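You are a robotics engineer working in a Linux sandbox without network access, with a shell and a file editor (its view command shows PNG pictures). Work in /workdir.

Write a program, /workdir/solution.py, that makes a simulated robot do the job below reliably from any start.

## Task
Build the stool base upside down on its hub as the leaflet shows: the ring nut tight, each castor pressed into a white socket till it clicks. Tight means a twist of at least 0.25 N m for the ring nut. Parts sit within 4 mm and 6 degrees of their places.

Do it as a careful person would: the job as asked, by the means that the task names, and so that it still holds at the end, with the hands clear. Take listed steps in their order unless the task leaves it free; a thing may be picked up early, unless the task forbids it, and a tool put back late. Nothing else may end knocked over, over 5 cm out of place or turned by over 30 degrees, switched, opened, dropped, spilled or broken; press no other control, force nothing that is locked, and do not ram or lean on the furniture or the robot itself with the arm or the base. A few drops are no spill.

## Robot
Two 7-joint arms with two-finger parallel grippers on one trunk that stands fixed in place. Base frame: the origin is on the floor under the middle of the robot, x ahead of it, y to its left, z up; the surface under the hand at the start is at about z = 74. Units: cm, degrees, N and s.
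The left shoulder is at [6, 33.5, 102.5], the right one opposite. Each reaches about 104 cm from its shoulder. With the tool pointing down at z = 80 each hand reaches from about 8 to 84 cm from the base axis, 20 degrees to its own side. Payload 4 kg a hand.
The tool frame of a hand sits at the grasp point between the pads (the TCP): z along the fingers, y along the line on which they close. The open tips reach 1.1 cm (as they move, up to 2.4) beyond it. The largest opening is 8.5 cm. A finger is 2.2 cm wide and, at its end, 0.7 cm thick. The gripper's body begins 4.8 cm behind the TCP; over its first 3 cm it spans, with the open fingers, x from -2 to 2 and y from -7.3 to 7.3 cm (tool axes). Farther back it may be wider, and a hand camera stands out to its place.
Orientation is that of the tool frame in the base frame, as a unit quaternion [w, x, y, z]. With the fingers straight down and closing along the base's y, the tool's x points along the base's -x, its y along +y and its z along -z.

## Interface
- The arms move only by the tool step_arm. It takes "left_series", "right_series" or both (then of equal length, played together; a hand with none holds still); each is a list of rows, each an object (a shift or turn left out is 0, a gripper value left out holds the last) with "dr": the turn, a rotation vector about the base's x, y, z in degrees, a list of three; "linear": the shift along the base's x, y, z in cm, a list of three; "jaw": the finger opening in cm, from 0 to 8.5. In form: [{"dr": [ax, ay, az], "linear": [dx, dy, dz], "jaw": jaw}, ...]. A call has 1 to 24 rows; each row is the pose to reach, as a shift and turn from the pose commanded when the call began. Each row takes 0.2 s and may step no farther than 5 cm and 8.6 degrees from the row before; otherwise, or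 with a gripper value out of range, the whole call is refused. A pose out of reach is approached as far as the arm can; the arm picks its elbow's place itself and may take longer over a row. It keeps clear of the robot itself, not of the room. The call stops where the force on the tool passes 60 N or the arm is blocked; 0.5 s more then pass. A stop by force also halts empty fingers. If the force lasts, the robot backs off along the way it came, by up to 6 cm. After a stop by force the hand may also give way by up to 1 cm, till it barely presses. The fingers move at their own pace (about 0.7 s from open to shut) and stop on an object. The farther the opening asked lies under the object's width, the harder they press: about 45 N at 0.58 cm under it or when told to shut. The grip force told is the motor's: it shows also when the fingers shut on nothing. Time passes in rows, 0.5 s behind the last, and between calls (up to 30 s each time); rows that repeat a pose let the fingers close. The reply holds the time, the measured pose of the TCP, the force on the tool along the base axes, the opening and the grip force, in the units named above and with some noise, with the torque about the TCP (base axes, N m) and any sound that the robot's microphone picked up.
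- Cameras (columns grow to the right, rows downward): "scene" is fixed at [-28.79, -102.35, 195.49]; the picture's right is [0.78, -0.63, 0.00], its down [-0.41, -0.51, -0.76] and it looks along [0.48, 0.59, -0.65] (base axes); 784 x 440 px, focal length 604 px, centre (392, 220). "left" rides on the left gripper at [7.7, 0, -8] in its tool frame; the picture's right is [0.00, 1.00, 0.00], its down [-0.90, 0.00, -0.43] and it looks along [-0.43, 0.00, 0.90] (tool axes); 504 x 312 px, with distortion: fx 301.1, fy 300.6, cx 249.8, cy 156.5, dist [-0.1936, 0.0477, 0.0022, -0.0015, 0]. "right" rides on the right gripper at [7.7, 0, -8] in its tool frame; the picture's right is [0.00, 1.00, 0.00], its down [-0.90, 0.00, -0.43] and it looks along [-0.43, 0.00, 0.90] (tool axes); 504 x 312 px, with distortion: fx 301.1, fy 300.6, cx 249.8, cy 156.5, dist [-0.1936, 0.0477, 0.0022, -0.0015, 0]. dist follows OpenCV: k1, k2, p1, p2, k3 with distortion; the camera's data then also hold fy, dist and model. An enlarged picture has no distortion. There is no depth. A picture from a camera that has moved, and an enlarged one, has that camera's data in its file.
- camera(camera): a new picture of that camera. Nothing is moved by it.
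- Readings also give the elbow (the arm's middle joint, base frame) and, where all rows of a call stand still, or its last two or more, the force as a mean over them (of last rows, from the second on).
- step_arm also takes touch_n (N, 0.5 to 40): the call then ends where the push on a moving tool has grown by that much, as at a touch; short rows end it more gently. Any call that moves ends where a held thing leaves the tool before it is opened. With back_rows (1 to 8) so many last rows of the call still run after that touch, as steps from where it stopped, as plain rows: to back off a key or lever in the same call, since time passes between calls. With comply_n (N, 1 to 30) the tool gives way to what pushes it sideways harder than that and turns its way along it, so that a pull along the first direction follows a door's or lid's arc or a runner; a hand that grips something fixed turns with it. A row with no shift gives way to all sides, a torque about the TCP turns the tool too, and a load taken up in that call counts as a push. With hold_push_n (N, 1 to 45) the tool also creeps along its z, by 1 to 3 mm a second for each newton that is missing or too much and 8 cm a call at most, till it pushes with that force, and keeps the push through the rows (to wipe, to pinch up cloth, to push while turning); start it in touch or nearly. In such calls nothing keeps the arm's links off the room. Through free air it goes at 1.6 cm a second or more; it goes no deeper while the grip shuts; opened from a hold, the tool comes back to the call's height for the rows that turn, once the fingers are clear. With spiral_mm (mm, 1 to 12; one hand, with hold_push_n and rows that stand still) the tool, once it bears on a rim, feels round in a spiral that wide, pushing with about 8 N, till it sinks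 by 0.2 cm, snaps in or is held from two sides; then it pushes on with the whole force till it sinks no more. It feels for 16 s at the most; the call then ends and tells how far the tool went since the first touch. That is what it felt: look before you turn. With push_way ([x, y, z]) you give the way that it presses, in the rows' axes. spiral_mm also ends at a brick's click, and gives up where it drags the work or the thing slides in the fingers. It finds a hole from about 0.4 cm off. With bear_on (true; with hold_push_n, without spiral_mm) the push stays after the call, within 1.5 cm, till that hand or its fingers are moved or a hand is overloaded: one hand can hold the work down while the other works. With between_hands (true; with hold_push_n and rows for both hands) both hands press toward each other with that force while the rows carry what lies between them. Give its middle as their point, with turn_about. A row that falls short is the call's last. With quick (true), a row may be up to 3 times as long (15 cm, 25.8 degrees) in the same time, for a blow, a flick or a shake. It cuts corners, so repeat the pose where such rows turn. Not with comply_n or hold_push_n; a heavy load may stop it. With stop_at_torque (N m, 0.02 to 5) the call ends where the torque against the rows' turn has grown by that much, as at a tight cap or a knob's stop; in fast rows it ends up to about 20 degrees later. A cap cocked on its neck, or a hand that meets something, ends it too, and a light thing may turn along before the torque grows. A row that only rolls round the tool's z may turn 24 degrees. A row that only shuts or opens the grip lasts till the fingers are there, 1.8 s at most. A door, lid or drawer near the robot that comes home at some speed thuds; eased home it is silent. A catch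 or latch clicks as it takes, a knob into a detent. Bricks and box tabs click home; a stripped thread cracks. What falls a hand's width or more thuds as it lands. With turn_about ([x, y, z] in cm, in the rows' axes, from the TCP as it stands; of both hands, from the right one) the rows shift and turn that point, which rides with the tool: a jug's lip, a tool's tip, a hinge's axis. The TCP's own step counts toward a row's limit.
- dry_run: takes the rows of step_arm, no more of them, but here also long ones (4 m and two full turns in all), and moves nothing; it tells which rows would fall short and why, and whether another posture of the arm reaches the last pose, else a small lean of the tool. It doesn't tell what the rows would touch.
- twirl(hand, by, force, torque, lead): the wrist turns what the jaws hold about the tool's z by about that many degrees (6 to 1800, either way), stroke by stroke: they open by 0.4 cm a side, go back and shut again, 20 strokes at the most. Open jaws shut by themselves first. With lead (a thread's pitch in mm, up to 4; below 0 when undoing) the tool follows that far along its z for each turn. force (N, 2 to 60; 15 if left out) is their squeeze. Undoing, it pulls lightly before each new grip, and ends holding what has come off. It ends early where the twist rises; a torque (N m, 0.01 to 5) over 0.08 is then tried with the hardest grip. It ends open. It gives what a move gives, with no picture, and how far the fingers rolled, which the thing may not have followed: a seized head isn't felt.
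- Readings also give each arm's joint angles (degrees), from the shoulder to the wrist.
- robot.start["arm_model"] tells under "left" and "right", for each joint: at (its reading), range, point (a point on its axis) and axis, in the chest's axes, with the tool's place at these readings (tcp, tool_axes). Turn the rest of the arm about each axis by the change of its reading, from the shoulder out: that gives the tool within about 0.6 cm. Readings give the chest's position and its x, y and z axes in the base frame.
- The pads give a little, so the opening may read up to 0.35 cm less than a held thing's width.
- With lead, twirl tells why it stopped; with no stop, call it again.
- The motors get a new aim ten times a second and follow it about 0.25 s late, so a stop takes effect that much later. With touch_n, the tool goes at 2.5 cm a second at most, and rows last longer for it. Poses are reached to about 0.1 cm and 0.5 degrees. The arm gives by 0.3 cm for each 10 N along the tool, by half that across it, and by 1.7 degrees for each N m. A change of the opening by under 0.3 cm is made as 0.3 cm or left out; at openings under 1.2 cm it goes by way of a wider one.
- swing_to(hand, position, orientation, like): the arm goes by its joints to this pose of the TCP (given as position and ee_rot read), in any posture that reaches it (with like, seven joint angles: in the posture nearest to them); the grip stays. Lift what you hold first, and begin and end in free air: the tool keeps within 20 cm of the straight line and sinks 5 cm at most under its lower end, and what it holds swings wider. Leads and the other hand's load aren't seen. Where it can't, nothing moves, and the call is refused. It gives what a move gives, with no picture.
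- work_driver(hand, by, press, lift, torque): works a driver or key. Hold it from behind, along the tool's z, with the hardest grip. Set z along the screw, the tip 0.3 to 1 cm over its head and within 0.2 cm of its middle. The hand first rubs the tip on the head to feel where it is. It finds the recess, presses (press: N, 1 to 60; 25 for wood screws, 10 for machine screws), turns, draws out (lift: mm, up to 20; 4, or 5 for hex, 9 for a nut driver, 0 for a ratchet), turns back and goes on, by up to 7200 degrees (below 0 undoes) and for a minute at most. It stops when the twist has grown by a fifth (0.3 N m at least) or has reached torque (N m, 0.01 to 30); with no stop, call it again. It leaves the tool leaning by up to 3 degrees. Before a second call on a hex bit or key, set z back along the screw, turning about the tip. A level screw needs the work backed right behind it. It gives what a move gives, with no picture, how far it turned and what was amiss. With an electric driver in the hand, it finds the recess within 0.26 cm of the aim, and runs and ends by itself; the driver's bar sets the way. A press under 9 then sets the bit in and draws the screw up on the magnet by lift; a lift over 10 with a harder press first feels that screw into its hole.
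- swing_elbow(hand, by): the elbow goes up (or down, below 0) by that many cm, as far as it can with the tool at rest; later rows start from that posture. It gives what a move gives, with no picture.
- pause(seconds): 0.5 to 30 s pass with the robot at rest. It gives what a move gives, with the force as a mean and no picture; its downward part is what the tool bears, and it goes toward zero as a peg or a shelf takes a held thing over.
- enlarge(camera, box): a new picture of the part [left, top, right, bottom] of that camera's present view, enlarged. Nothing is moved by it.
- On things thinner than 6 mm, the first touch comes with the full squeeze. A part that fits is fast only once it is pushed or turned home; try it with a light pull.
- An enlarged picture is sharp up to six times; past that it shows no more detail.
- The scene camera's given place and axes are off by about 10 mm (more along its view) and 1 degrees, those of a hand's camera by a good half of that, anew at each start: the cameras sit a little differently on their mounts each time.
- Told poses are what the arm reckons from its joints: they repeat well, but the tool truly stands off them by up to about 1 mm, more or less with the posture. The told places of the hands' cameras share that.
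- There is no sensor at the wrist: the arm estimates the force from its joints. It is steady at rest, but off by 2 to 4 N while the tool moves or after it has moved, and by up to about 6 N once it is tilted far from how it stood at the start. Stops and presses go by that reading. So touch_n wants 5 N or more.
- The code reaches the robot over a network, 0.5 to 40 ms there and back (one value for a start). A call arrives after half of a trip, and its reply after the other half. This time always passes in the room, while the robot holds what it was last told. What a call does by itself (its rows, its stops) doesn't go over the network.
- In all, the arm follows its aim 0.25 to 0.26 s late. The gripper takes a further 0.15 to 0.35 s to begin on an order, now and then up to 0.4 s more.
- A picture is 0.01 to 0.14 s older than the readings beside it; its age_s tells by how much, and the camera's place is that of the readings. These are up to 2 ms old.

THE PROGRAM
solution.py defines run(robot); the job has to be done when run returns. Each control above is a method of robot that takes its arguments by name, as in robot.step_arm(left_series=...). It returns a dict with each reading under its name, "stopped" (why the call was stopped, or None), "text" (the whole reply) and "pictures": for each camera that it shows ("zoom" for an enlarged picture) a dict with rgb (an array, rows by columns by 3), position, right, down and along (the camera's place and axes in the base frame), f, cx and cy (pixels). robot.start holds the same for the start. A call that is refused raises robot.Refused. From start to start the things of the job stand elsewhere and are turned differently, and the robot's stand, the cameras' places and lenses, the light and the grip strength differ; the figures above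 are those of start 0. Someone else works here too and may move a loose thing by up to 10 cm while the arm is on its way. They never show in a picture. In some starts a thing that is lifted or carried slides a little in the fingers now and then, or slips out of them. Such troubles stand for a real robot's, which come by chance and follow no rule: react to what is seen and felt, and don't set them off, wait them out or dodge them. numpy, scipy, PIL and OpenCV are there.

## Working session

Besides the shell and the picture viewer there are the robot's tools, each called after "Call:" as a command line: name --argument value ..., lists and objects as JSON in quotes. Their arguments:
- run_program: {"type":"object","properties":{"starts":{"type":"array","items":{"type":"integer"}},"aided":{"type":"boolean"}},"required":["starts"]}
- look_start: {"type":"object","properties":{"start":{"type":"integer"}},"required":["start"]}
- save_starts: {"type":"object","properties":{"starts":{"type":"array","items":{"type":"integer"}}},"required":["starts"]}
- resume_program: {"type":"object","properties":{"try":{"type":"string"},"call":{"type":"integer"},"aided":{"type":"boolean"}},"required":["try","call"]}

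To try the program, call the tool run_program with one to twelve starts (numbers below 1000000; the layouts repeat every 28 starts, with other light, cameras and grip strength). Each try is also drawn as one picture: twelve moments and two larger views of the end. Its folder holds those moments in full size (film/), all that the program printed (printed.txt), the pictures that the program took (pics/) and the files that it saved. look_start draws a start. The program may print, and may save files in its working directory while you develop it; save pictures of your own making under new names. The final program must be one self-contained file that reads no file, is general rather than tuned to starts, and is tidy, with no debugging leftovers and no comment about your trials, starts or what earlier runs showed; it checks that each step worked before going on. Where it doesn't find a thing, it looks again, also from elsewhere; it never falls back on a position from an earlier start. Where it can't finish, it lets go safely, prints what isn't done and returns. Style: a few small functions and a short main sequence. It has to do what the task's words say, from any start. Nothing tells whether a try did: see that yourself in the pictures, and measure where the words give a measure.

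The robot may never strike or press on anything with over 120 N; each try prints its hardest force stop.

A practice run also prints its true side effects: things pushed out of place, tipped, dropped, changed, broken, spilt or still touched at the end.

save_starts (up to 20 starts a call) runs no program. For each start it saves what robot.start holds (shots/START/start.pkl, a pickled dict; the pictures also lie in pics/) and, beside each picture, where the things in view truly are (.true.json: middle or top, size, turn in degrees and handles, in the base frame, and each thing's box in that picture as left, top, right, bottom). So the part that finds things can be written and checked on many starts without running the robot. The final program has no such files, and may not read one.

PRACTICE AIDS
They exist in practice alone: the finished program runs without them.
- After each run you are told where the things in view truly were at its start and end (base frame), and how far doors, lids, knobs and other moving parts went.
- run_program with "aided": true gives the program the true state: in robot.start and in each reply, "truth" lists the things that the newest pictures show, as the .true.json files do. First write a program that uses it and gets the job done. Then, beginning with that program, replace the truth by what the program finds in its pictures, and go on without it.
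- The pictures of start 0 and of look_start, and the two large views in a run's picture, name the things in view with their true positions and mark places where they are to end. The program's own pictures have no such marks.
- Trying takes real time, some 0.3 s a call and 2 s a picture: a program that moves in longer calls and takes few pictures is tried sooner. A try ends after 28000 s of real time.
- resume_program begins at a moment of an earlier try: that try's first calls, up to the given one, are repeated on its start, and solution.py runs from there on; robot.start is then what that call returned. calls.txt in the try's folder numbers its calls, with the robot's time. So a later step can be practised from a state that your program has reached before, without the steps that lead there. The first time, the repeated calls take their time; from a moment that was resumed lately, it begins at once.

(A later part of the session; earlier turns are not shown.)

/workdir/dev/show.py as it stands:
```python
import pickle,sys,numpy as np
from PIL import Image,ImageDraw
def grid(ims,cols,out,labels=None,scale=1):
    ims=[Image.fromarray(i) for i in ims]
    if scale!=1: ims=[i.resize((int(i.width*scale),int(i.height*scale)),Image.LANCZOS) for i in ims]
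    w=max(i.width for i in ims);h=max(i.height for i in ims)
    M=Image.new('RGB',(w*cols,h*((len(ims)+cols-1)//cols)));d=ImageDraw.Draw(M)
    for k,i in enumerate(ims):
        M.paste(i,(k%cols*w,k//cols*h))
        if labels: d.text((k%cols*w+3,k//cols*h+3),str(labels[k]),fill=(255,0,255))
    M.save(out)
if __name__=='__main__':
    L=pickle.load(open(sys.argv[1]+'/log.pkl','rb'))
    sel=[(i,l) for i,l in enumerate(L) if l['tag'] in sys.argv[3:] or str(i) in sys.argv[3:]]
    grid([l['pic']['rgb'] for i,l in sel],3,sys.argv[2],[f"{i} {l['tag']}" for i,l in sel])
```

```bash
cd /workdir; cat src/70_job.py; cat dev/dbg.py; cat build.sh
```

```text
# ---------------------------------------------------------------- the job

YAWS = spin(Z, np.arange(0, 360, 15))
NUT_LOOSE, NUT_HOME = 2.73, 2.0     # heights of the ring nut's middle over the hub: on the thread's start, and on the plate
TWIST = 0.5                         # N m


def lower(hand, goal):
    """Lower the held part toward its goal till it bears on something; tells how far over the goal it is then."""
    hand.move(raised(goal @ inv(hand.held.in_hand), -0.25), 0.25, touch_n=10)
    return (hand.pose @ hand.held.in_hand - goal)[2, 3]


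def insert(bench, hand, target, seats, height, slack=0.35):
    """Line the held part up and lower it into a seat, feeling round if it bears on the rim; gives that seat."""
    for attempt in range(3):
        goal = bench.line_up(hand, target, seats, height)
        if (left := lower(hand, goal)) > slack and attempt:
            hand.step([{}] * 2, hold_push_n=10, spiral_mm=3, push_way=[0, 0, -1])
            left = lower(hand, goal)
        if left < slack:
            return goal
        hand.move(raised(hand.pose, height), 0.5, touch_n=20)
    raise Trouble(f"the {hand.held.kind.name} wouldn't go in")


def press(hand):
    """Press the held part straight down, harder and harder till it clicks, and ease off; tells whether it did."""
    rest, sunk, clicked = hand.force, np.zeros(3), False
    while not clicked and sunk[2] > -4.5 and (hand.force - rest)[2] < 46:
        shift = 0.015 * (hand.force - rest) * (1, 1, 0) - 0.3 * Z
        reply = hand.step([{"linear": shift.tolist()}])
        sunk, clicked = sunk + shift, "click" in reply["text"]
        if reply["stopped"]:
            return clicked
    hand.step([{"linear": (-sunk * k / 3).tolist()} for k in (1, 2, 3)])
    return clicked


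def leave(bench, hand, goal):
    """Let go, lift the hand, and make sure that the part is seen where it belongs."""
    part = hand.held
    bench.let_go(hand)
    hand.reach(raised(hand.pose, HOVER), pace=2)
    hand.jaw(8.5)
    confirm(bench, hand, part, goal)


def confirm(bench, hand, part, goal):
    part.pose, part.fitted = goal, True
    seen = bench.inspect(part, bench.sight(hand, part.middle, part.shape.radius + 1.5), 0.5)
    if not seen or norm((part.pose - goal)[:3, 3]) > 0.35 or angle(part.pose[:3, 2], Z) > 5:
        part.fitted = False
        raise Trouble(f"the {part.kind.name} doesn't sit in its place")


def vacant(places, parts):
    return [place for place in places if all(norm((part.pose - place)[:3, 3]) > 2 for part in parts)]


def clear_seats(bench):
    """Move aside what lies where the legs are to go."""
    for _ in range(8):
        blockers = bench.in_the_way(put(bench.hub @ SEATS, LEG.shape.skin), 2, *bench.loose(LEG))
        if not any(bench.set_aside(part) for part in blockers):
            return


def fit_leg(bench):
    clear_seats(bench)
    _, hand, _, _, seat = bench.fetch(LEG, np.array(vacant(bench.hub @ SEATS, bench.fitted(LEG))))
    leave(bench, hand, insert(bench, hand, Thing(HUB, bench.hub), inv(bench.hub) @ seat[None], 4.3))


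def lay_plate(bench):
    hand = bench.fetch(PLATE, bench.hub @ YAWS).hand
    leave(bench, hand, insert(bench, hand, Thing(HUB, bench.hub), YAWS, 4))


def start_nut(bench):
    """Lay the ring nut on the thread, unless it is there; gives it."""
    for nut in bench.loose(NUT):
        if norm(nut.middle - put(bench.hub, (NUT_LOOSE + NUT_HOME) / 2 * Z)) < 0.7:
            return nut
    seats = raised(YAWS, NUT_LOOSE + 0.2)
    _, hand, nut, _, _ = bench.fetch(NUT, bench.hub @ seats)
    leave(bench, hand, raised(insert(bench, hand, Thing(HUB, bench.hub), seats, 2), -0.2))
    nut.fitted = False
    return nut


def screw_nut(bench):
    nut = start_nut(bench)
    grips = tool_pose(put(bench.hub, (NUT_LOOSE + 1.4) * Z), np.arange(0, 360, 30))
    _, hand, T = min(((effort, hand, T) for hand in bench.hands for effort, T in zip(hand.effort(grips), grips)), key=lambda way: way[0])
    bench.go(hand, raised(T, 4), 4)
    hand.jaw(7.6)
    hand.reach(T, 0.15, pace=0.5, touch_n=12)
    tight = "torque" in str(hand.call("twirl", hand=hand.name, by=1800, force=15, torque=TWIST, lead=2.5)["stopped"])
    hand.reach(raised(hand.pose, HOVER), pace=2)
    hand.jaw(8.5)
    seen, _ = track(NUT.shape, nut.pose, bench.sight(hand, nut.middle, 5), bench.things(nut), (0.1, 0.1, 0.4, 2, 2, 20))
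    confirm(bench, hand, nut, pose(put(bench.hub, NUT_HOME * Z), turn_between(pose(), seen) * Z))
    if not tight:
        nut.fitted = False
        raise Trouble("the ring nut isn't tight")


def fit_socket(bench):
    legs = [leg for leg in bench.fitted(LEG) if vacant([leg.pose @ pose(BOSS)], bench.fitted(SOCKET))]
    leg, seats = max(legs, key=lambda leg: leg.middle[0]), pose(BOSS + Z) @ YAWS
    hand = bench.fetch(SOCKET, leg.pose @ seats).hand
    leave(bench, hand, raised(insert(bench, hand, leg, seats, 1.8, 0.45), -1))


def fit_castor(bench):
    sockets = [socket for socket in bench.fitted(SOCKET) if vacant([socket.pose], bench.fitted(CASTOR))]
    socket, seats = max(sockets, key=lambda socket: socket.middle[0]), raised(YAWS, 0.41)
    hand = bench.fetch(CASTOR, socket.pose @ seats).hand
    goal = insert(bench, hand, socket, seats, 2.7, 0.9)
    if not press(hand):
        print("no click")
    leave(bench, hand, goal)


def persist(bench, step):
    """Do a step; after a trouble, sort things out and try again."""
    for attempt in range(8):
        try:
            if attempt:
                bench.recover()
            return step(bench)
        except Trouble as trouble:
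            print(f"{step.__name__}: {trouble}")
    raise Trouble(f"{step.__name__} failed time and again")


def run(robot):
    bench = Bench(robot)
    persist(bench, Bench.survey)
    for kind, step in ((LEG, fit_leg), (PLATE, lay_plate), (NUT, screw_nut), (SOCKET, fit_socket), (CASTOR, fit_castor)):
        while len(bench.fitted(kind)) < kind.count:
            persist(bench, step)
    for hand in bench.hands:
        hand.travel(hand.post, bench.things() + bench.bounds)


# ======== development aids (not part of the final program)
import time as _time, sys as _sys, traceback as _tb, pickle as _pk
np.set_printoptions(precision=2, suppress=True, linewidth=200)
_D = dict(n=0, t=0.0, t0=_time.time(), pic=0)
def _say(*a): print('[%d %.0fs %.0f]' % (_D['n'], _D['t'], _time.time() - _D['t0']), *a, flush=True)
def _nm(shape): return next((k.name for k in KINDS if k.shape is shape), 'hub' if shape is HUB else 'other')
def _ps(T): return '%s r%s' % (T[:3, 3], turn_between(pose(), T).round(1))
_LOG = open('log.txt', 'w')
def _log(*a): print('[%d %.0fs %.0f]' % (_D['n'], _D['t'], _time.time() - _D['t0']), *a, file=_LOG, flush=True)
_call = Hand.call
def _dcall(self, control, **k):
    try: r = _call(self, control, **k)
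    except Trouble as e: _log('REFUSED', self.joints.round(), np.round(k.get('like', 0)), bool(self.held)); raise
    _D['n'] += 1; _D['t'] = r.get('time_s', _D['t'])
    if _sys._getframe(2).f_code.co_name == 'press' and len(k.get(self.name + '_series')) == 1: _D['F'] = self.force
    if control not in ('enlarge', 'pause'):
        o = {a: b for a, b in k.items() if not a.endswith('series') and a not in ('position', 'orientation', 'like', 'hand')}
        rows = k.get(self.name + '_series', [])
        extra = [l for l in r['text'].split('\n') if l.strip() and ('click' in l or not l.startswith(('left_', 'right_', 'chest', 'time_s', 'stops so', 'stopped'))) and 'joints allow' not in l] + [str(r['stopped'] or '')[:150]]
        _log(self.name[0], control[:5], len(rows), {a: np.round(b, 2).tolist() for a, b in rows[-1].items()} if rows else '', o or '', '->', self.pose[:3, 3], 'g', self.gap, 'F', self.force, 'q', self.joints.round().astype(int) if control == 'swing_to' else '', ' | '.join(extra)[:500])
    return r
Hand.call = _dcall
_vinit = View.__init__
def _dvinit(self, hand, tiles):
    _vinit(self, hand, tiles); _D['n'] += len(tiles); self.n = _D['n']
    _pk.dump(dict(hand=hand.name, pose=hand.pose, gap=hand.gap, mount=hand.mount, tiles=[{**t, 'rgb': cv2.imencode('.jpg', t['rgb'], [1, 96])[1]} for t in tiles]), open('view%04d.pkl' % self.n, 'wb'))
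View.__init__ = _dvinit
_FITS = open('fits.pkl', 'wb')
def _logfit(_fit):
  def f(shape, T, views, others=(), *a, **k):
    R, s = _fit(shape, T, views, others, *a, **k)
    who = _sys._getframe(1).f_code.co_name
    if who not in ('polish', 'pads_seen', '<listcomp>', '<genexpr>', 'track'):
        _log('  ' + _fit.__name__, who, _nm(shape), [v.n for v in views], 'sup %.2f' % s, 'moved', put(R, shape.middle) - put(T, shape.middle), turn_between(T, R).round(1))
        _pk.dump(dict(n=_D['n'], who=who, name=_nm(shape), T0=T, T=R, sup=s, views=[(v.n, v.camera) for v in views], args=(a, k),
                      others=[(_nm(o), P) for o, P in others or ()]), _FITS); _FITS.flush()
    return R, s
  return f
fit, track = _logfit(fit), _logfit(track)
def _wrap(cls, name, after):
    f = getattr(cls, name) if cls else globals()[name]
    def g(*a, **k):
        t = _time.time(); r = f(*a, **k); after(r, _time.time() - t, *a, **k); return r
    setattr(cls, name, g) if cls else globals().__setitem__(name, g)
def _state(b): 
    _pk.dump(dict(hub=b.hub, mounts=[h.mount for h in b.hands], posts=[h.post for h in b.hands], held=[b.parts.index(h.held) if h.held else None for h in b.hands],
                  parts=[{**{a: v for a, v in vars(p).items() if a not in ('kind', 'shape')}, 'kind': p.kind.name} for p in b.parts]), open('state%04d.pkl' % _D['n'], 'wb'))
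_wrap(Bench, 'survey', lambda r, t, b: (_say('survey', _ps(b.hub), [len(b.loose(k)) for k in KINDS]), _state(b)))
_wrap(Bench, 'spot', lambda r, t, b, kind, *a: _log('spot', kind.name, '%.0fs' % t, [(p.middle, int(angle(p.pose[:3, 2], Z))) for p in b.loose(kind)]))
_wrap(Bench, 'plan', lambda r, t, b, part, start, goals: _sys._getframe(2).f_code.co_name == 'fetch' and _log('plan', part.kind.name, part.middle, len(goals), '%.1fs' % t, r and ('%.1f' % r.cost, r.hand.name, r.goal[:3, 3], 'lean %.0f %.0f' % tuple(angle((P @ r.grip.pose)[:3, 2], -Z) for P in (part.pose, r.goal)))))
_wrap(Bench, 'set_aside', lambda r, t, b, part, *a: (_say if r else _log)('aside', part.kind.name, r and r.goal[:3, 3]))
_wrap(Bench, 'look_for', lambda r, t, b, kind, near: _say('look_for', kind.name, near))
_wrap(Bench, 'line_up', lambda r, t, b, hand, *a: (_log('lined up', hand.held.kind.name, _ps(r)), _state(b)))
_wrap(Bench, 'let_go', lambda r, t, b, hand: _state(b))
_wrap(None, 'press', lambda r, t, hand: _say('press', r, _D['F']))
_wrap(None, 'with_stem', lambda r, t, T, *a: _log('  stem', r[1], turn_between(T, r[0]).round()))
_wrap(None, 'lower', lambda r, t, hand, *a, **k: (_say if r > 0.35 else _log)('lower', hand.held.kind.name, hand.name[0], '%.2f' % r, hand.force))
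_fetch = Bench.fetch
def _dfetch(b, *a): _state(b); _log('FETCH', a[0].name); return _fetch(b, *a)
Bench.fetch = _dfetch
_print = print
def print(*a, **k):
    if not k: _print('[%d %.0fs]' % (_D['n'], _D['t']), *a, flush=True); _log('TROUBLE', *a)
    else: _print(*a, **k)
_BENCH = []
_binit = Bench.__init__
def _dbinit(b, robot):
    _BENCH.append(b)
    if robot.start.get('time_s', 0) > 0:
        folder, n = open('/workdir/dev/resume.txt').read().split()
        robot.start = {**_pk.load(open('/workdir/shots/%s/start.pkl' % folder.split('start')[1], 'rb')), **{k: v for k, v in robot.start.items() if k != 'pictures'}}
        _binit(b, robot); S = _pk.load(open('/workdir/runs/%s/state%04d.pkl' % (folder, int(n)), 'rb')); b.set_hub(S['hub']); _D['n'] = int(n)
        for d in S['parts']:
            p = Part(next(k for k in KINDS if k.name == d['kind']), d['pose']); vars(p).update({k: v for k, v in d.items() if k != 'kind'}); b.parts.append(p)
        for h, m, post, held in zip(b.hands, S['mounts'], S['posts'], S['held']): h.mount, h.post, h.held = m, post, None if held is None else b.parts[held]
        Bench.survey = lambda b: None
    else: _binit(b, robot)
Bench.__init__ = _dbinit
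_run = run
def run(robot):
    try: _run(robot)
    except BaseException: print(' '.join('%s:%d' % (f.name, f.lineno) for f in _tb.extract_tb(_sys.exc_info()[2])), repr(_sys.exc_info()[1]))
    _say('end', [len(_BENCH[0].fitted(k)) for k in KINDS]); _state(_BENCH[0]); import resource; _log('cpu', resource.getrusage(0)[:3])
cd /workdir; cat src/*.py "$@" > solution.py; python3 -c "
import time;t=time.time();exec(open('solution.py').read().split('# ======== dev')[0]);print('ok %.1fs'%(time.time()-t))"
```

```bash
cd /workdir; cat dev/x1.py; cat dev/t_st3.py; cat dev/t_sw.py dev/t_tr.py dev/t_a.py; ls runs; ls dev
```

```text
def _run(robot):
    b = Bench(robot); h = b.hands[1]; o = b.hands[0]
    o.travel(tool_pose((38, 48, 112), 0, 10), [])
    h.jaw(0)
    T = tool_pose((86.3, 2, 78.15), 180 + 35, -48) @ pose((0, 0, -1.6)); T = raised(T, 1.3)
    h.travel(raised(T, 2), [])
    def touch():
        h.reach(raised(T, 0.7), 0.15); h.move(raised(T, -1), 0.2, touch_n=6); _say('touch', h.pose[:3, 3], h.force)
    def go(name, zs, **k):
        t = _D['t']; r = h.step([{'linear': [0, 0, -float(z)]} for z in zs], **k)
        _say(name, h.pose[:3, 3], h.force, '%.2f' % (r['time_s'] - t), str(r['stopped'])[:70], [l for l in r['text'].split('\n') if 'stops so' in l])
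    touch(); go('2.5', [1, 2, 2.5, 2.5, 2.5]); go('back', [-2.5])
    touch(); go('ramp.25', np.arange(1, 25) * .25)
    touch(); go('ramp.5', np.arange(1, 13) * .5)
    touch(); go('ramp1', np.arange(1, 7) * 1.)
    touch(); go('ramp.5 t35', np.arange(1, 13) * .5, touch_n=35)
    touch(); go('ramp.5 t28', np.arange(1, 13) * .5, touch_n=28)
    touch(); go('2.5', [1, 2, 2.5, 2.5]); go('+2 and back', [2, 0])
    touch(); go('2.5', [1, 2, 2.5, 2.5]); go('+3 and back', [3, 0])
    touch(); go('2.5', [1, 2, 2.5, 2.5]); go('+3 hold', [3, 3, 0])
    touch(); go('2.5', [1, 2, 2.5, 2.5]); go('+5 back', [5, 0])
    touch(); go('2.5', [1, 2, 2.5, 2.5]); go('+5 hold', [5, 5, 0])
    touch(); go('hold45', [0] * 20, hold_push_n=45, push_way=[0, 0, -1])
    h.move(raised(h.pose, 6))
from t_tr import *
C=pickle.load(open('/tmp/stem.pkl','rb'))
def crisp(view,T,edges,img,d,c):
    M=inv(view.camera)@T;seen=put(M,edges[:,:3]);px=view.pixels(seen)
    n=unit(np.cross(edges[:,3:6]@M[:3,:3].T,seen)[:,:2])*d*view.f/seen[:,2:];t=n[:,::-1]*(1,-1)
    P=px[:,None]+np.stack([n,-n,t,-t],1)
    I=cv2.remap(img,*np.float32(P).transpose(2,0,1),cv2.INTER_LINEAR,borderMode=cv2.BORDER_REPLICATE)
    g,a=norm(I[:,0]-I[:,1],axis=1),norm(I[:,2]-I[:,3],axis=1)
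    return (g-a)/(g+a+c)
for c in C:
    r='021_start%d'%c['s'];vs=views_of(r,c['f']);poses=(c['f']['T']@STEM_TURNS).reshape(-1,4,4);c['E']={}
    c['len']=sum(np.array([len(e) for e in E]) for E in c['edges'])*.15
    old=np.zeros(len(poses))
    for v,E in zip(vs,c['edges']):
        for i,(T,e) in enumerate(zip(poses,E)):
            if len(e):
                M=inv(v.camera)@T;seen=put(M,e[:,:3]);table,_,index=v.lookup(seen[None],directions(e[:,3:6]@M[:3,:3].T,seen),.12);old[i]+=.15*(table.take(index)/100).sum()
    c['E']['old']=old
    for d,k in((.06,4),(.06,10),(.1,6),(.1,15)):
        ev=np.zeros(len(poses))
        for v,E in zip(vs,c['edges']):
            img=cv2.GaussianBlur(v.image,(0,0),.4*d*v.f/norm(v.camera[:3,3]-poses[0,:3,3]))
            for i,(T,e) in enumerate(zip(poses,E)):
                if len(e): ev[i]+=.15*crisp(v,T,e,img,d,k).sum()
        c['E'][d,k]=ev
    c['tips']=put(poses,-Z);del c['edges']
pickle.dump(C,open('/tmp/stem2.pkl','wb'))
from lib import *
def mkbench(run,n):
    st=int(glob.glob('/workdir/runs/%s*'%run)[0].split('start')[1])
    class R: start=pickle.load(open(f'/workdir/shots/{st}/start.pkl','rb'))
    b=Bench(R);S=pickle.load(open(glob.glob('/workdir/runs/%s*'%run)[0]+'/state%04d.pkl'%n,'rb'));b.set_hub(S['hub'])
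    for d in S['parts']:
        p=Part(next(k for k in KINDS if k.name==d['kind']),d['pose']);vars(p).update({k:v for k,v in d.items() if k!='kind'});b.parts.append(p)
    for h,m,post,held in zip(b.hands,S['mounts'],S['posts'],S['held']): h.mount,h.post,h.held=m,post,None if held is None else b.parts[held]
    return b
if __name__=='__main__':
    b=mkbench('016',441)
    s=b.loose(SOCKET)[0];print(s.middle)
    leg=min([l for l in b.fitted(LEG) if l.middle[1]<-5],key=lambda l:-l.middle[0])
    p=b.plan(s,s.pose,leg.pose@pose(BOSS+1.2*Z)@YAWS);h=p.hand
    A=raised(s.pose@p.grip.pose,HOVER);B=raised(p.goal@p.grip.pose,1.7)
    qa,qb=h.posture(A[None],HOVER)[0][0],h.posture(B[None],2.9)[0][0];print(qa,qb)
    st=h.robot.start;path=frame(st["chest position"],st["chest axes"])@forward(st['arm_model'][h.name],np.linspace(qa,qb,12));print(path[:,:3,3])
from vw import *
def others_of(f,hub): return [(s,hub@T) for s,T in JIG]+[(SH[n],T) for n,T in f['others'] if n!='other']
def views_of(r,f):
    vs=[]
    for n,cam in f['views']:
        v=getview(r,n);v.told=cam@inv(v.hand.mount);vs.append(v)
    if len(vs)>1: vs[1].screens+=[*vs[0].screens,(WRIST,vs[0].tool)]
    return vs
def hub_of(r): return pickle.load(open(sorted(glob.glob(folder(r)+'/state*.pkl'))[0],'rb'))['hub']
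if __name__=='__main__':
    r='016';F=getfits(r);hub=hub_of(r);ims=[]
    for f in F:
        if f['name']=='leg' and len(f['views'])==2: trust=(.4,.4,.1,.1,.1,.1)
        elif f['name']=='socket' and f['who']=='inspect': trust=(.3,.3,.1,1,1,1);f['T0']=pose(f['T0'][:3,3])
        elif f['name']=='socket' and f['who']=='line_up': trust=(.4,.2,.4,1,8,1)
        else: continue
        vs=views_of(r,f);t=time.time();T,s=track(SH[f['name']],f['T0'],vs,others_of(f,hub),trust,vs[0].tool if f['who']=='line_up' and f['name']=='socket' else np.eye(4))
        print(f['n'],f['name'],'%.2f %.2f'%(f['sup'],s),(T-f['T0'])[:3,3],turn_between(f['T0'],T),'%.2fs'%(time.time()-t))
        if f['n']!=430:
          for v in vs: im=draw(v,[(SH[f['name']],T)]);sc=512/im.shape[1];ims.append(cv2.resize(im,None,fx=sc,fy=sc,interpolation=cv2.INTER_AREA))
    grid(ims,3,'/workdir/v/a.png')
from vw import *
from t_sw import mkbench
r='021_start1';b=mkbench(r,106);M={h.name:h.mount for h in b.hands}
ns=sorted(int(f[-8:-4]) for f in glob.glob(folder(r)+'/view*.pkl'));ns=[n for n in ns if n<=106][-8:]
vs=[getview(r,n) for n in ns];ims=[];P=np.array([45.5,-35.7,76.0])
for v in vs:
    v.hand.mount=M[v.hand.name];px=v.pixels(put(inv(v.camera),P));print(v.n,px/v.size,v.sample(v.image,P[None])[1],coloured(CASTOR,P[None],[v],b.hub))
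    if (abs(px/v.size-.5)<.55).all(): ims.append(cv2.resize(draw(v,[],(P,9)),(330,330)))
grid(ims,4,'../v/a.png',None,1)
things=b.things();t=time.time()
for T,s in islice(search(CASTOR,vs,b.hub[:3,3]+(-25,-62,0),b.hub[:3,3]+(24,55,TABLE+2.8),things,b.hub),10): print(put(T,WHEEL),'%.2f'%s,int(time.time()-t))
002_start0
004_start1
005_start1
006_start1
007_start1
008_start15
009_start0
009_start15
010_start1
010_start10
010_start11
010_start12
010_start2
010_start3
010_start4
010_start5
010_start6
010_start7
010_start8
010_start9
011_start2
011_start3
012_start2
012_start3
013_start2
014_start2
015_start2
016_start2
017_start2
018_start2
019_start2
020_start2
021_start0
021_start1
021_start2
021_start3
021_start4
021_start5
021_start6
021_start7
022_start2
023_start2
all.sh
base0.py
cal.pkl
dbg.py
e1.py
e2.py
e3.py
e4.py
e5.py
fit_fix.py
fit_hub.py
fit_leg.py
fit_parts.py
fit_small.py
fitdev.py
fitdev2.py
lg.sh
lib.py
look5.py
mounts1.pkl
near.pkl
ortho.py
resume.txt
show.py
t_a.py
t_all.py
t_b.py
t_c.py
t_cal.py
t_col.py
t_fing.py
t_fing2.py
t_hub.py
t_j.py
t_k.py
t_m.py
t_mem.py
t_near.py
t_o.py
t_plan.py
t_reg.py
t_s.py
t_st2.py
t_st3.py
t_st4.py
t_st5.py
t_stem.py
t_sw.py
t_tr.py
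t_why.py
vw.py
x1.py
```

View /workdir/start0/pics/000_scene.png

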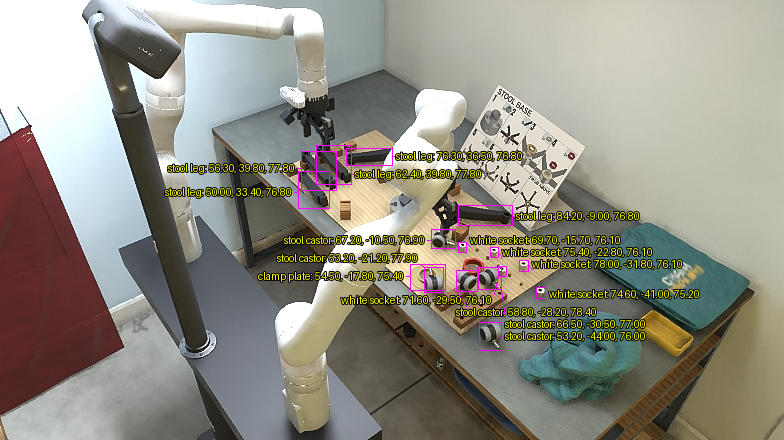

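```bash
cd /workdir; grep -h -o "heard:[^|]*" runs/021_start*/log.txt | sort | uniq -c; grep -h "twirl" runs/021_start[0267]/log.txt | cut -c1-420 | head -8; cat runs/023_start2/printed.txt | cut -c1-200 | head -50; cat dev/t_all.py; cat dev/lib.py; cat dev/vw.py
```

```text
      5 heard: pop 
     27 heard: snap 
      9 heard: thud 
[616 927s 1401] l twirl 0  {'by': 1800, 'force': 15, 'torque': 0.5, 'lead': 2.5} -> [67.51  7.04 82.75] g 7.68 F [ 1.7  0.8 -0.2] q  fingers rolled: 720.0 | strokes: 5 | 
[641 999s 1566] l twirl 0  {'by': 1800, 'force': 15, 'torque': 0.5, 'lead': 2.5} -> [67.56  7.03 82.9 ] g 7.64 F [-0.2 -0.9  0.9] q  fingers rolled: 361.0 | strokes: 5 | the twist at the wrist rose to the torque asked for
[520 720s 1148] l twirl 0  {'by': 1800, 'force': 15, 'torque': 0.5, 'lead': 2.5} -> [67.5   2.15 82.8 ] g 7.68 F [ 1.2  0.8 -0.6] q  fingers rolled: 730.0 | strokes: 5 | 
[545 784s 1290] l twirl 0  {'by': 1800, 'force': 15, 'torque': 0.5, 'lead': 2.5} -> [67.47  2.12 83.05] g 7.52 F [ 0.9  0.9 -1.2] q  fingers rolled: 332.0 | strokes: 4 | the twist at the wrist rose to the torque asked for
[472 688s 1086] l twirl 0  {'by': 1800, 'force': 15, 'torque': 0.5, 'lead': 2.5} -> [67.46 12.04 82.92] g 7.39 F [-1.9  1.3 -0.2] q  fingers rolled: 750.0 | strokes: 5 | 
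[497 749s 1229] l twirl 0  {'by': 1800, 'force': 15, 'torque': 0.5, 'lead': 2.5} -> [67.45 12.08 82.98] g 7.39 F [-1.1  1.4 -0.5] q  fingers rolled: 336.0 | strokes: 4 | the twist at the wrist rose to the torque asked for
[573 802s 1273] l twirl 0  {'by': 1800, 'force': 15, 'torque': 0.5, 'lead': 2.5} -> [67.55 12.   82.7 ] g 7.68 F [ 0.6 -1.4  0.7] q  fingers rolled: 760.0 | strokes: 5 | 
[598 864s 1418] l twirl 0  {'by': 1800, 'force': 15, 'torque': 0.5, 'lead': 2.5} -> [67.45 12.04 83.17] g 7.6 F [ 2.2 -1.3 -0.3] q  fingers rolled: 326.0 | strokes: 4 | the twist at the wrist rose to the torque asked for
[6 27s 29] touch [85.32  1.34 80.52] [-1.4 -1.8  2.9]
[7 28s 31] 2.5 [85.5   1.43 80.48] [-10.8  -6.   23.2] 1.50 None []
[8 29s 33] back [85.34  1.39 80.51] [-1.3 -1.2  2.2] 0.70 None []
[11 32s 38] touch [85.37  1.28 80.52] [-1.3 -2.7  1.6]
[12 38s 49] ramp.25 [86.3   1.61 80.45] [-3.4 -2.7  3.1] 5.90 stopped in row 24 (right hand): the arm was blocked; the commanded pos ['stops so far: 1']
[15 42s 55] touch [85.38  1.27 80.5 ] [-2.3 -0.8  0.7]
[16 46s 67] ramp.5 [86.3   1.56 80.45] [-3.8 -2.2  5.3] 3.40 stopped in row 12 (right hand): the arm was blocked; the commanded pos ['stops so far: 2']
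[19 49s 73] touch [85.33  1.37 80.52] [-2.2 -0.9  1.4]
[20 52s 77] ramp1 [86.25  1.65 80.44] [-2.6 -0.2  1.7] 2.30 stopped in row 6 (right hand): the arm was blocked; the commanded pose ['stops so far: 3']
[23 56s 84] touch [85.34  1.36 80.52] [-2.5 -2.1  1.2]
[24 59s 88] ramp.5 t35 [85.4   1.36 80.49] [-3.  -1.3  2. ] 2.10 stopped in row 8 (right hand): the force on the tool changed by as muc ['stops so far: 3']
[27 63s 94] touch [85.4   1.37 80.55] [-1.9 -1.7  1. ]
[28 65s 99] ramp.5 t28 [85.44  1.34 80.54] [-2.4 -3.3  2.6] 1.80 stopped in row 7 (right hand): the force on the tool changed by as muc ['stops so far: 3']
[31 69s 106] touch [85.38  1.28 80.52] [-0.1 -1.7  1.9]
[32 70s 108] 2.5 [85.52  1.37 80.49] [-11.2  -5.   22.2] 1.30 None ['stops so far: 3']
[33 71s 110] +2 and back [85.82  1.45 80.47] [-8.  -3.1 21.6] 0.90 None ['stops so far: 3']
[37 74s] run:1578 _run:1600 touch:1589 reach:918 Trouble('the right hand fell short')
[37 74s 115] end [0, 0, 0, 0, 0]
from lib import *
import lib,itertools
J=jig();out={}
for st in map(int,sys.argv[1:]):
    hub,views,tr,hands,L=world(st);things=[(s,hub@T) for s,T in J]+[(SHAPES['hub'],hub)];out[st]=[];txt='';t0=time.time();ims=[]
    for k in KINDS:
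        lo,hi=hub[:3,3]+(-25,-62,TABLE),hub[:3,3]+(22,52,TABLE);txt+=' | '+k.name[:3];found=0;left=[t for t in tr if NAMES[t['name']]==k.name]
        for T,sup in itertools.islice(search(k,views,lo,hi,things,hub),k.count+6):
            m=put(T,(k.shape.low+k.shape.high)/2);t=min(left,key=lambda t:norm(m-t['centre']),default=None);d=norm(m-t['centre']) if t else 0;dt=angle(T[:3,2],Z)-t['tilt'] if t else 0;ok=d<.5 and abs(dt)<12
            txt+=' %s%.0f'%('' if ok else '*' if d>2 else '?',sup*100)
            if sup>.48:
                things.append((k.shape,T));out[st].append((k.name,T,sup));found+=1
                if d<2 and t: left=[x for x in left if x is not t]
                if not ok:
                    txt+='(%.1f %.0f/%s)'%(d,angle(T[:3,2],Z),t['tilt']);vs=sorted(views,key=lambda v:-len(visible_edges(k.shape,T,v,()))/norm(v.camera[:3,3]-T[:3,3]))[:3]
                    ims.append(np.hstack([cv2.resize(draw(v,[(k.shape,T)],(m,k.shape.radius*1.4),3),(170,170),interpolation=cv2.INTER_AREA) for v in vs]))
                if found==k.count: break
        for t in left: txt+=' MISS%s'%t['centre']
    print(st,txt,'%.0fs'%(time.time()-t0),flush=True)
    pickle.dump((out[st],ims),open(f'/tmp/all{st}.pkl','wb'))
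import sys,pickle,time,glob,os
os.environ['OMP_NUM_THREADS']=os.environ['OPENBLAS_NUM_THREADS']='1'
for f in sorted(glob.glob('/workdir/src/*.py')): exec(compile(open(f).read(),f,'exec'))
from show import grid
cv2.setNumThreads(1)
np.set_printoptions(precision=2,suppress=True,linewidth=170)
class FH:
    def __init__(s,n): s.name=n;s.mount=np.eye(4);s.white=np.ones(3,np.float32)*255*200;s.gap=8.5
def mkview(l,hands):
    h=hands[l['hand']];p=l['pics'][0];C=pose(p['position'],Rotation.from_matrix(np.transpose([p[k] for k in('right','down','along')])).as_rotvec(degrees=True));h.pose=l['T'] if 'exact' in l else C@inv(LENS);h.gap=l['gap']
    v=View(h,[{**p,'rgb':cv2.imdecode(p['rgb'],1)} for p in l['pics']]);v.tag=l['tag'];return v
def load(st):
    L,tr=pickle.load(open(glob.glob(f'/workdir/runs/0[01][09]_start{st}/log.pkl')[0],'rb'));hands={n:FH(n) for n in('left','right')}
    return L,tr,hands
def draw(v,items,crop=None,scale=1,others=()):
    im=np.clip(v.image**2/255,0,255).astype(np.uint8)
    if scale!=1: im=cv2.resize(im,None,fx=scale,fy=scale,interpolation=cv2.INTER_CUBIC)
    for sh,T,*c in items:
        e=visible_edges(sh,T,v,others)
        for q in v.pixels(put(inv(v.camera)@T,e[:,:3])): cv2.circle(im,tuple(np.round(((q+.5)*scale-.5)*16).astype(int)),11,c[0] if c else (0,255,0),-1,cv2.LINE_AA,4)
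    if crop is not None:
        p,r=crop;c=put(inv(v.camera),p);q=(v.pixels(c)+.5)*scale;R=int(r*v.f/c[2]*scale);im=cv2.getRectSubPix(im,(2*R,2*R),tuple(map(float,q)))
    return im
def box_places(lo,hi,step): return np.stack(np.meshgrid(*[np.arange(a,b+1e-6,step) for a,b in zip(lo,hi)]),-1).reshape(-1,3)
NAMES={'stool leg':'leg','white socket':'socket','clamp plate':'plate','stool castor':'castor'}
def world(st):
    cal=pickle.load(open('/workdir/dev/cal.pkl','rb'));L,tr,hands=load(st)
    for n in hands: hands[n].mount=cal[st][1][n]
    return cal[st][0],[mkview(l,hands) for l in L if l['tag']=='survey'],tr,hands,L
"""usage: vw.py run out n1 n2 ... : draws views with the fits made in them"""
from lib import *
SH={k.name:k.shape for k in KINDS};SH['hub']=HUB
def folder(r): return glob.glob('/workdir/runs/%s*'%r)[0] if not os.path.isdir(r) else r
def getview(r,n):
    d=pickle.load(open(folder(r)+'/view%04d.pkl'%n,'rb'));h=FH(d['hand']);h.pose,h.gap,h.mount=d['pose'],d['gap'],d['mount']
    v=View(h,[{**t,'rgb':cv2.imdecode(t['rgb'],1)} for t in d['tiles']]);v.n=n;return v
def getfits(r):
    f=open(folder(r)+'/fits.pkl','rb');out=[]
    while True:
        try: out.append(pickle.load(f))
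        except Exception: return out
if __name__=='__main__':
    r=sys.argv[1];F=getfits(r);ims=[];labs=[]
    for a in sys.argv[3:]:
        n=int(a.rstrip('r'));v=getview(r,n);items=[]
        if not a.endswith('r'):
            last={}
            for f in F:
                for m,cam in f['views']:
                    if m==n and f['name'] in SH and (f['name'] not in last or f['who']!='inspect' or f['sup']>last[f['name']][0]['sup']): last[f['name']]=(f,cam)
            for f,cam in last.values(): items.append((SH[f['name']],v.camera@inv(cam)@f['T'],(0,255,0) if f['name']!='hub' else (0,128,255)))
        im=draw(v,items);s=640/im.shape[1];ims.append(cv2.resize(im,None,fx=s,fy=s,interpolation=cv2.INTER_AREA));labs.append(a)
    grid(ims,2 if len(ims)<5 else 3,sys.argv[2],labs,1 if len(ims)<5 else .8)
```

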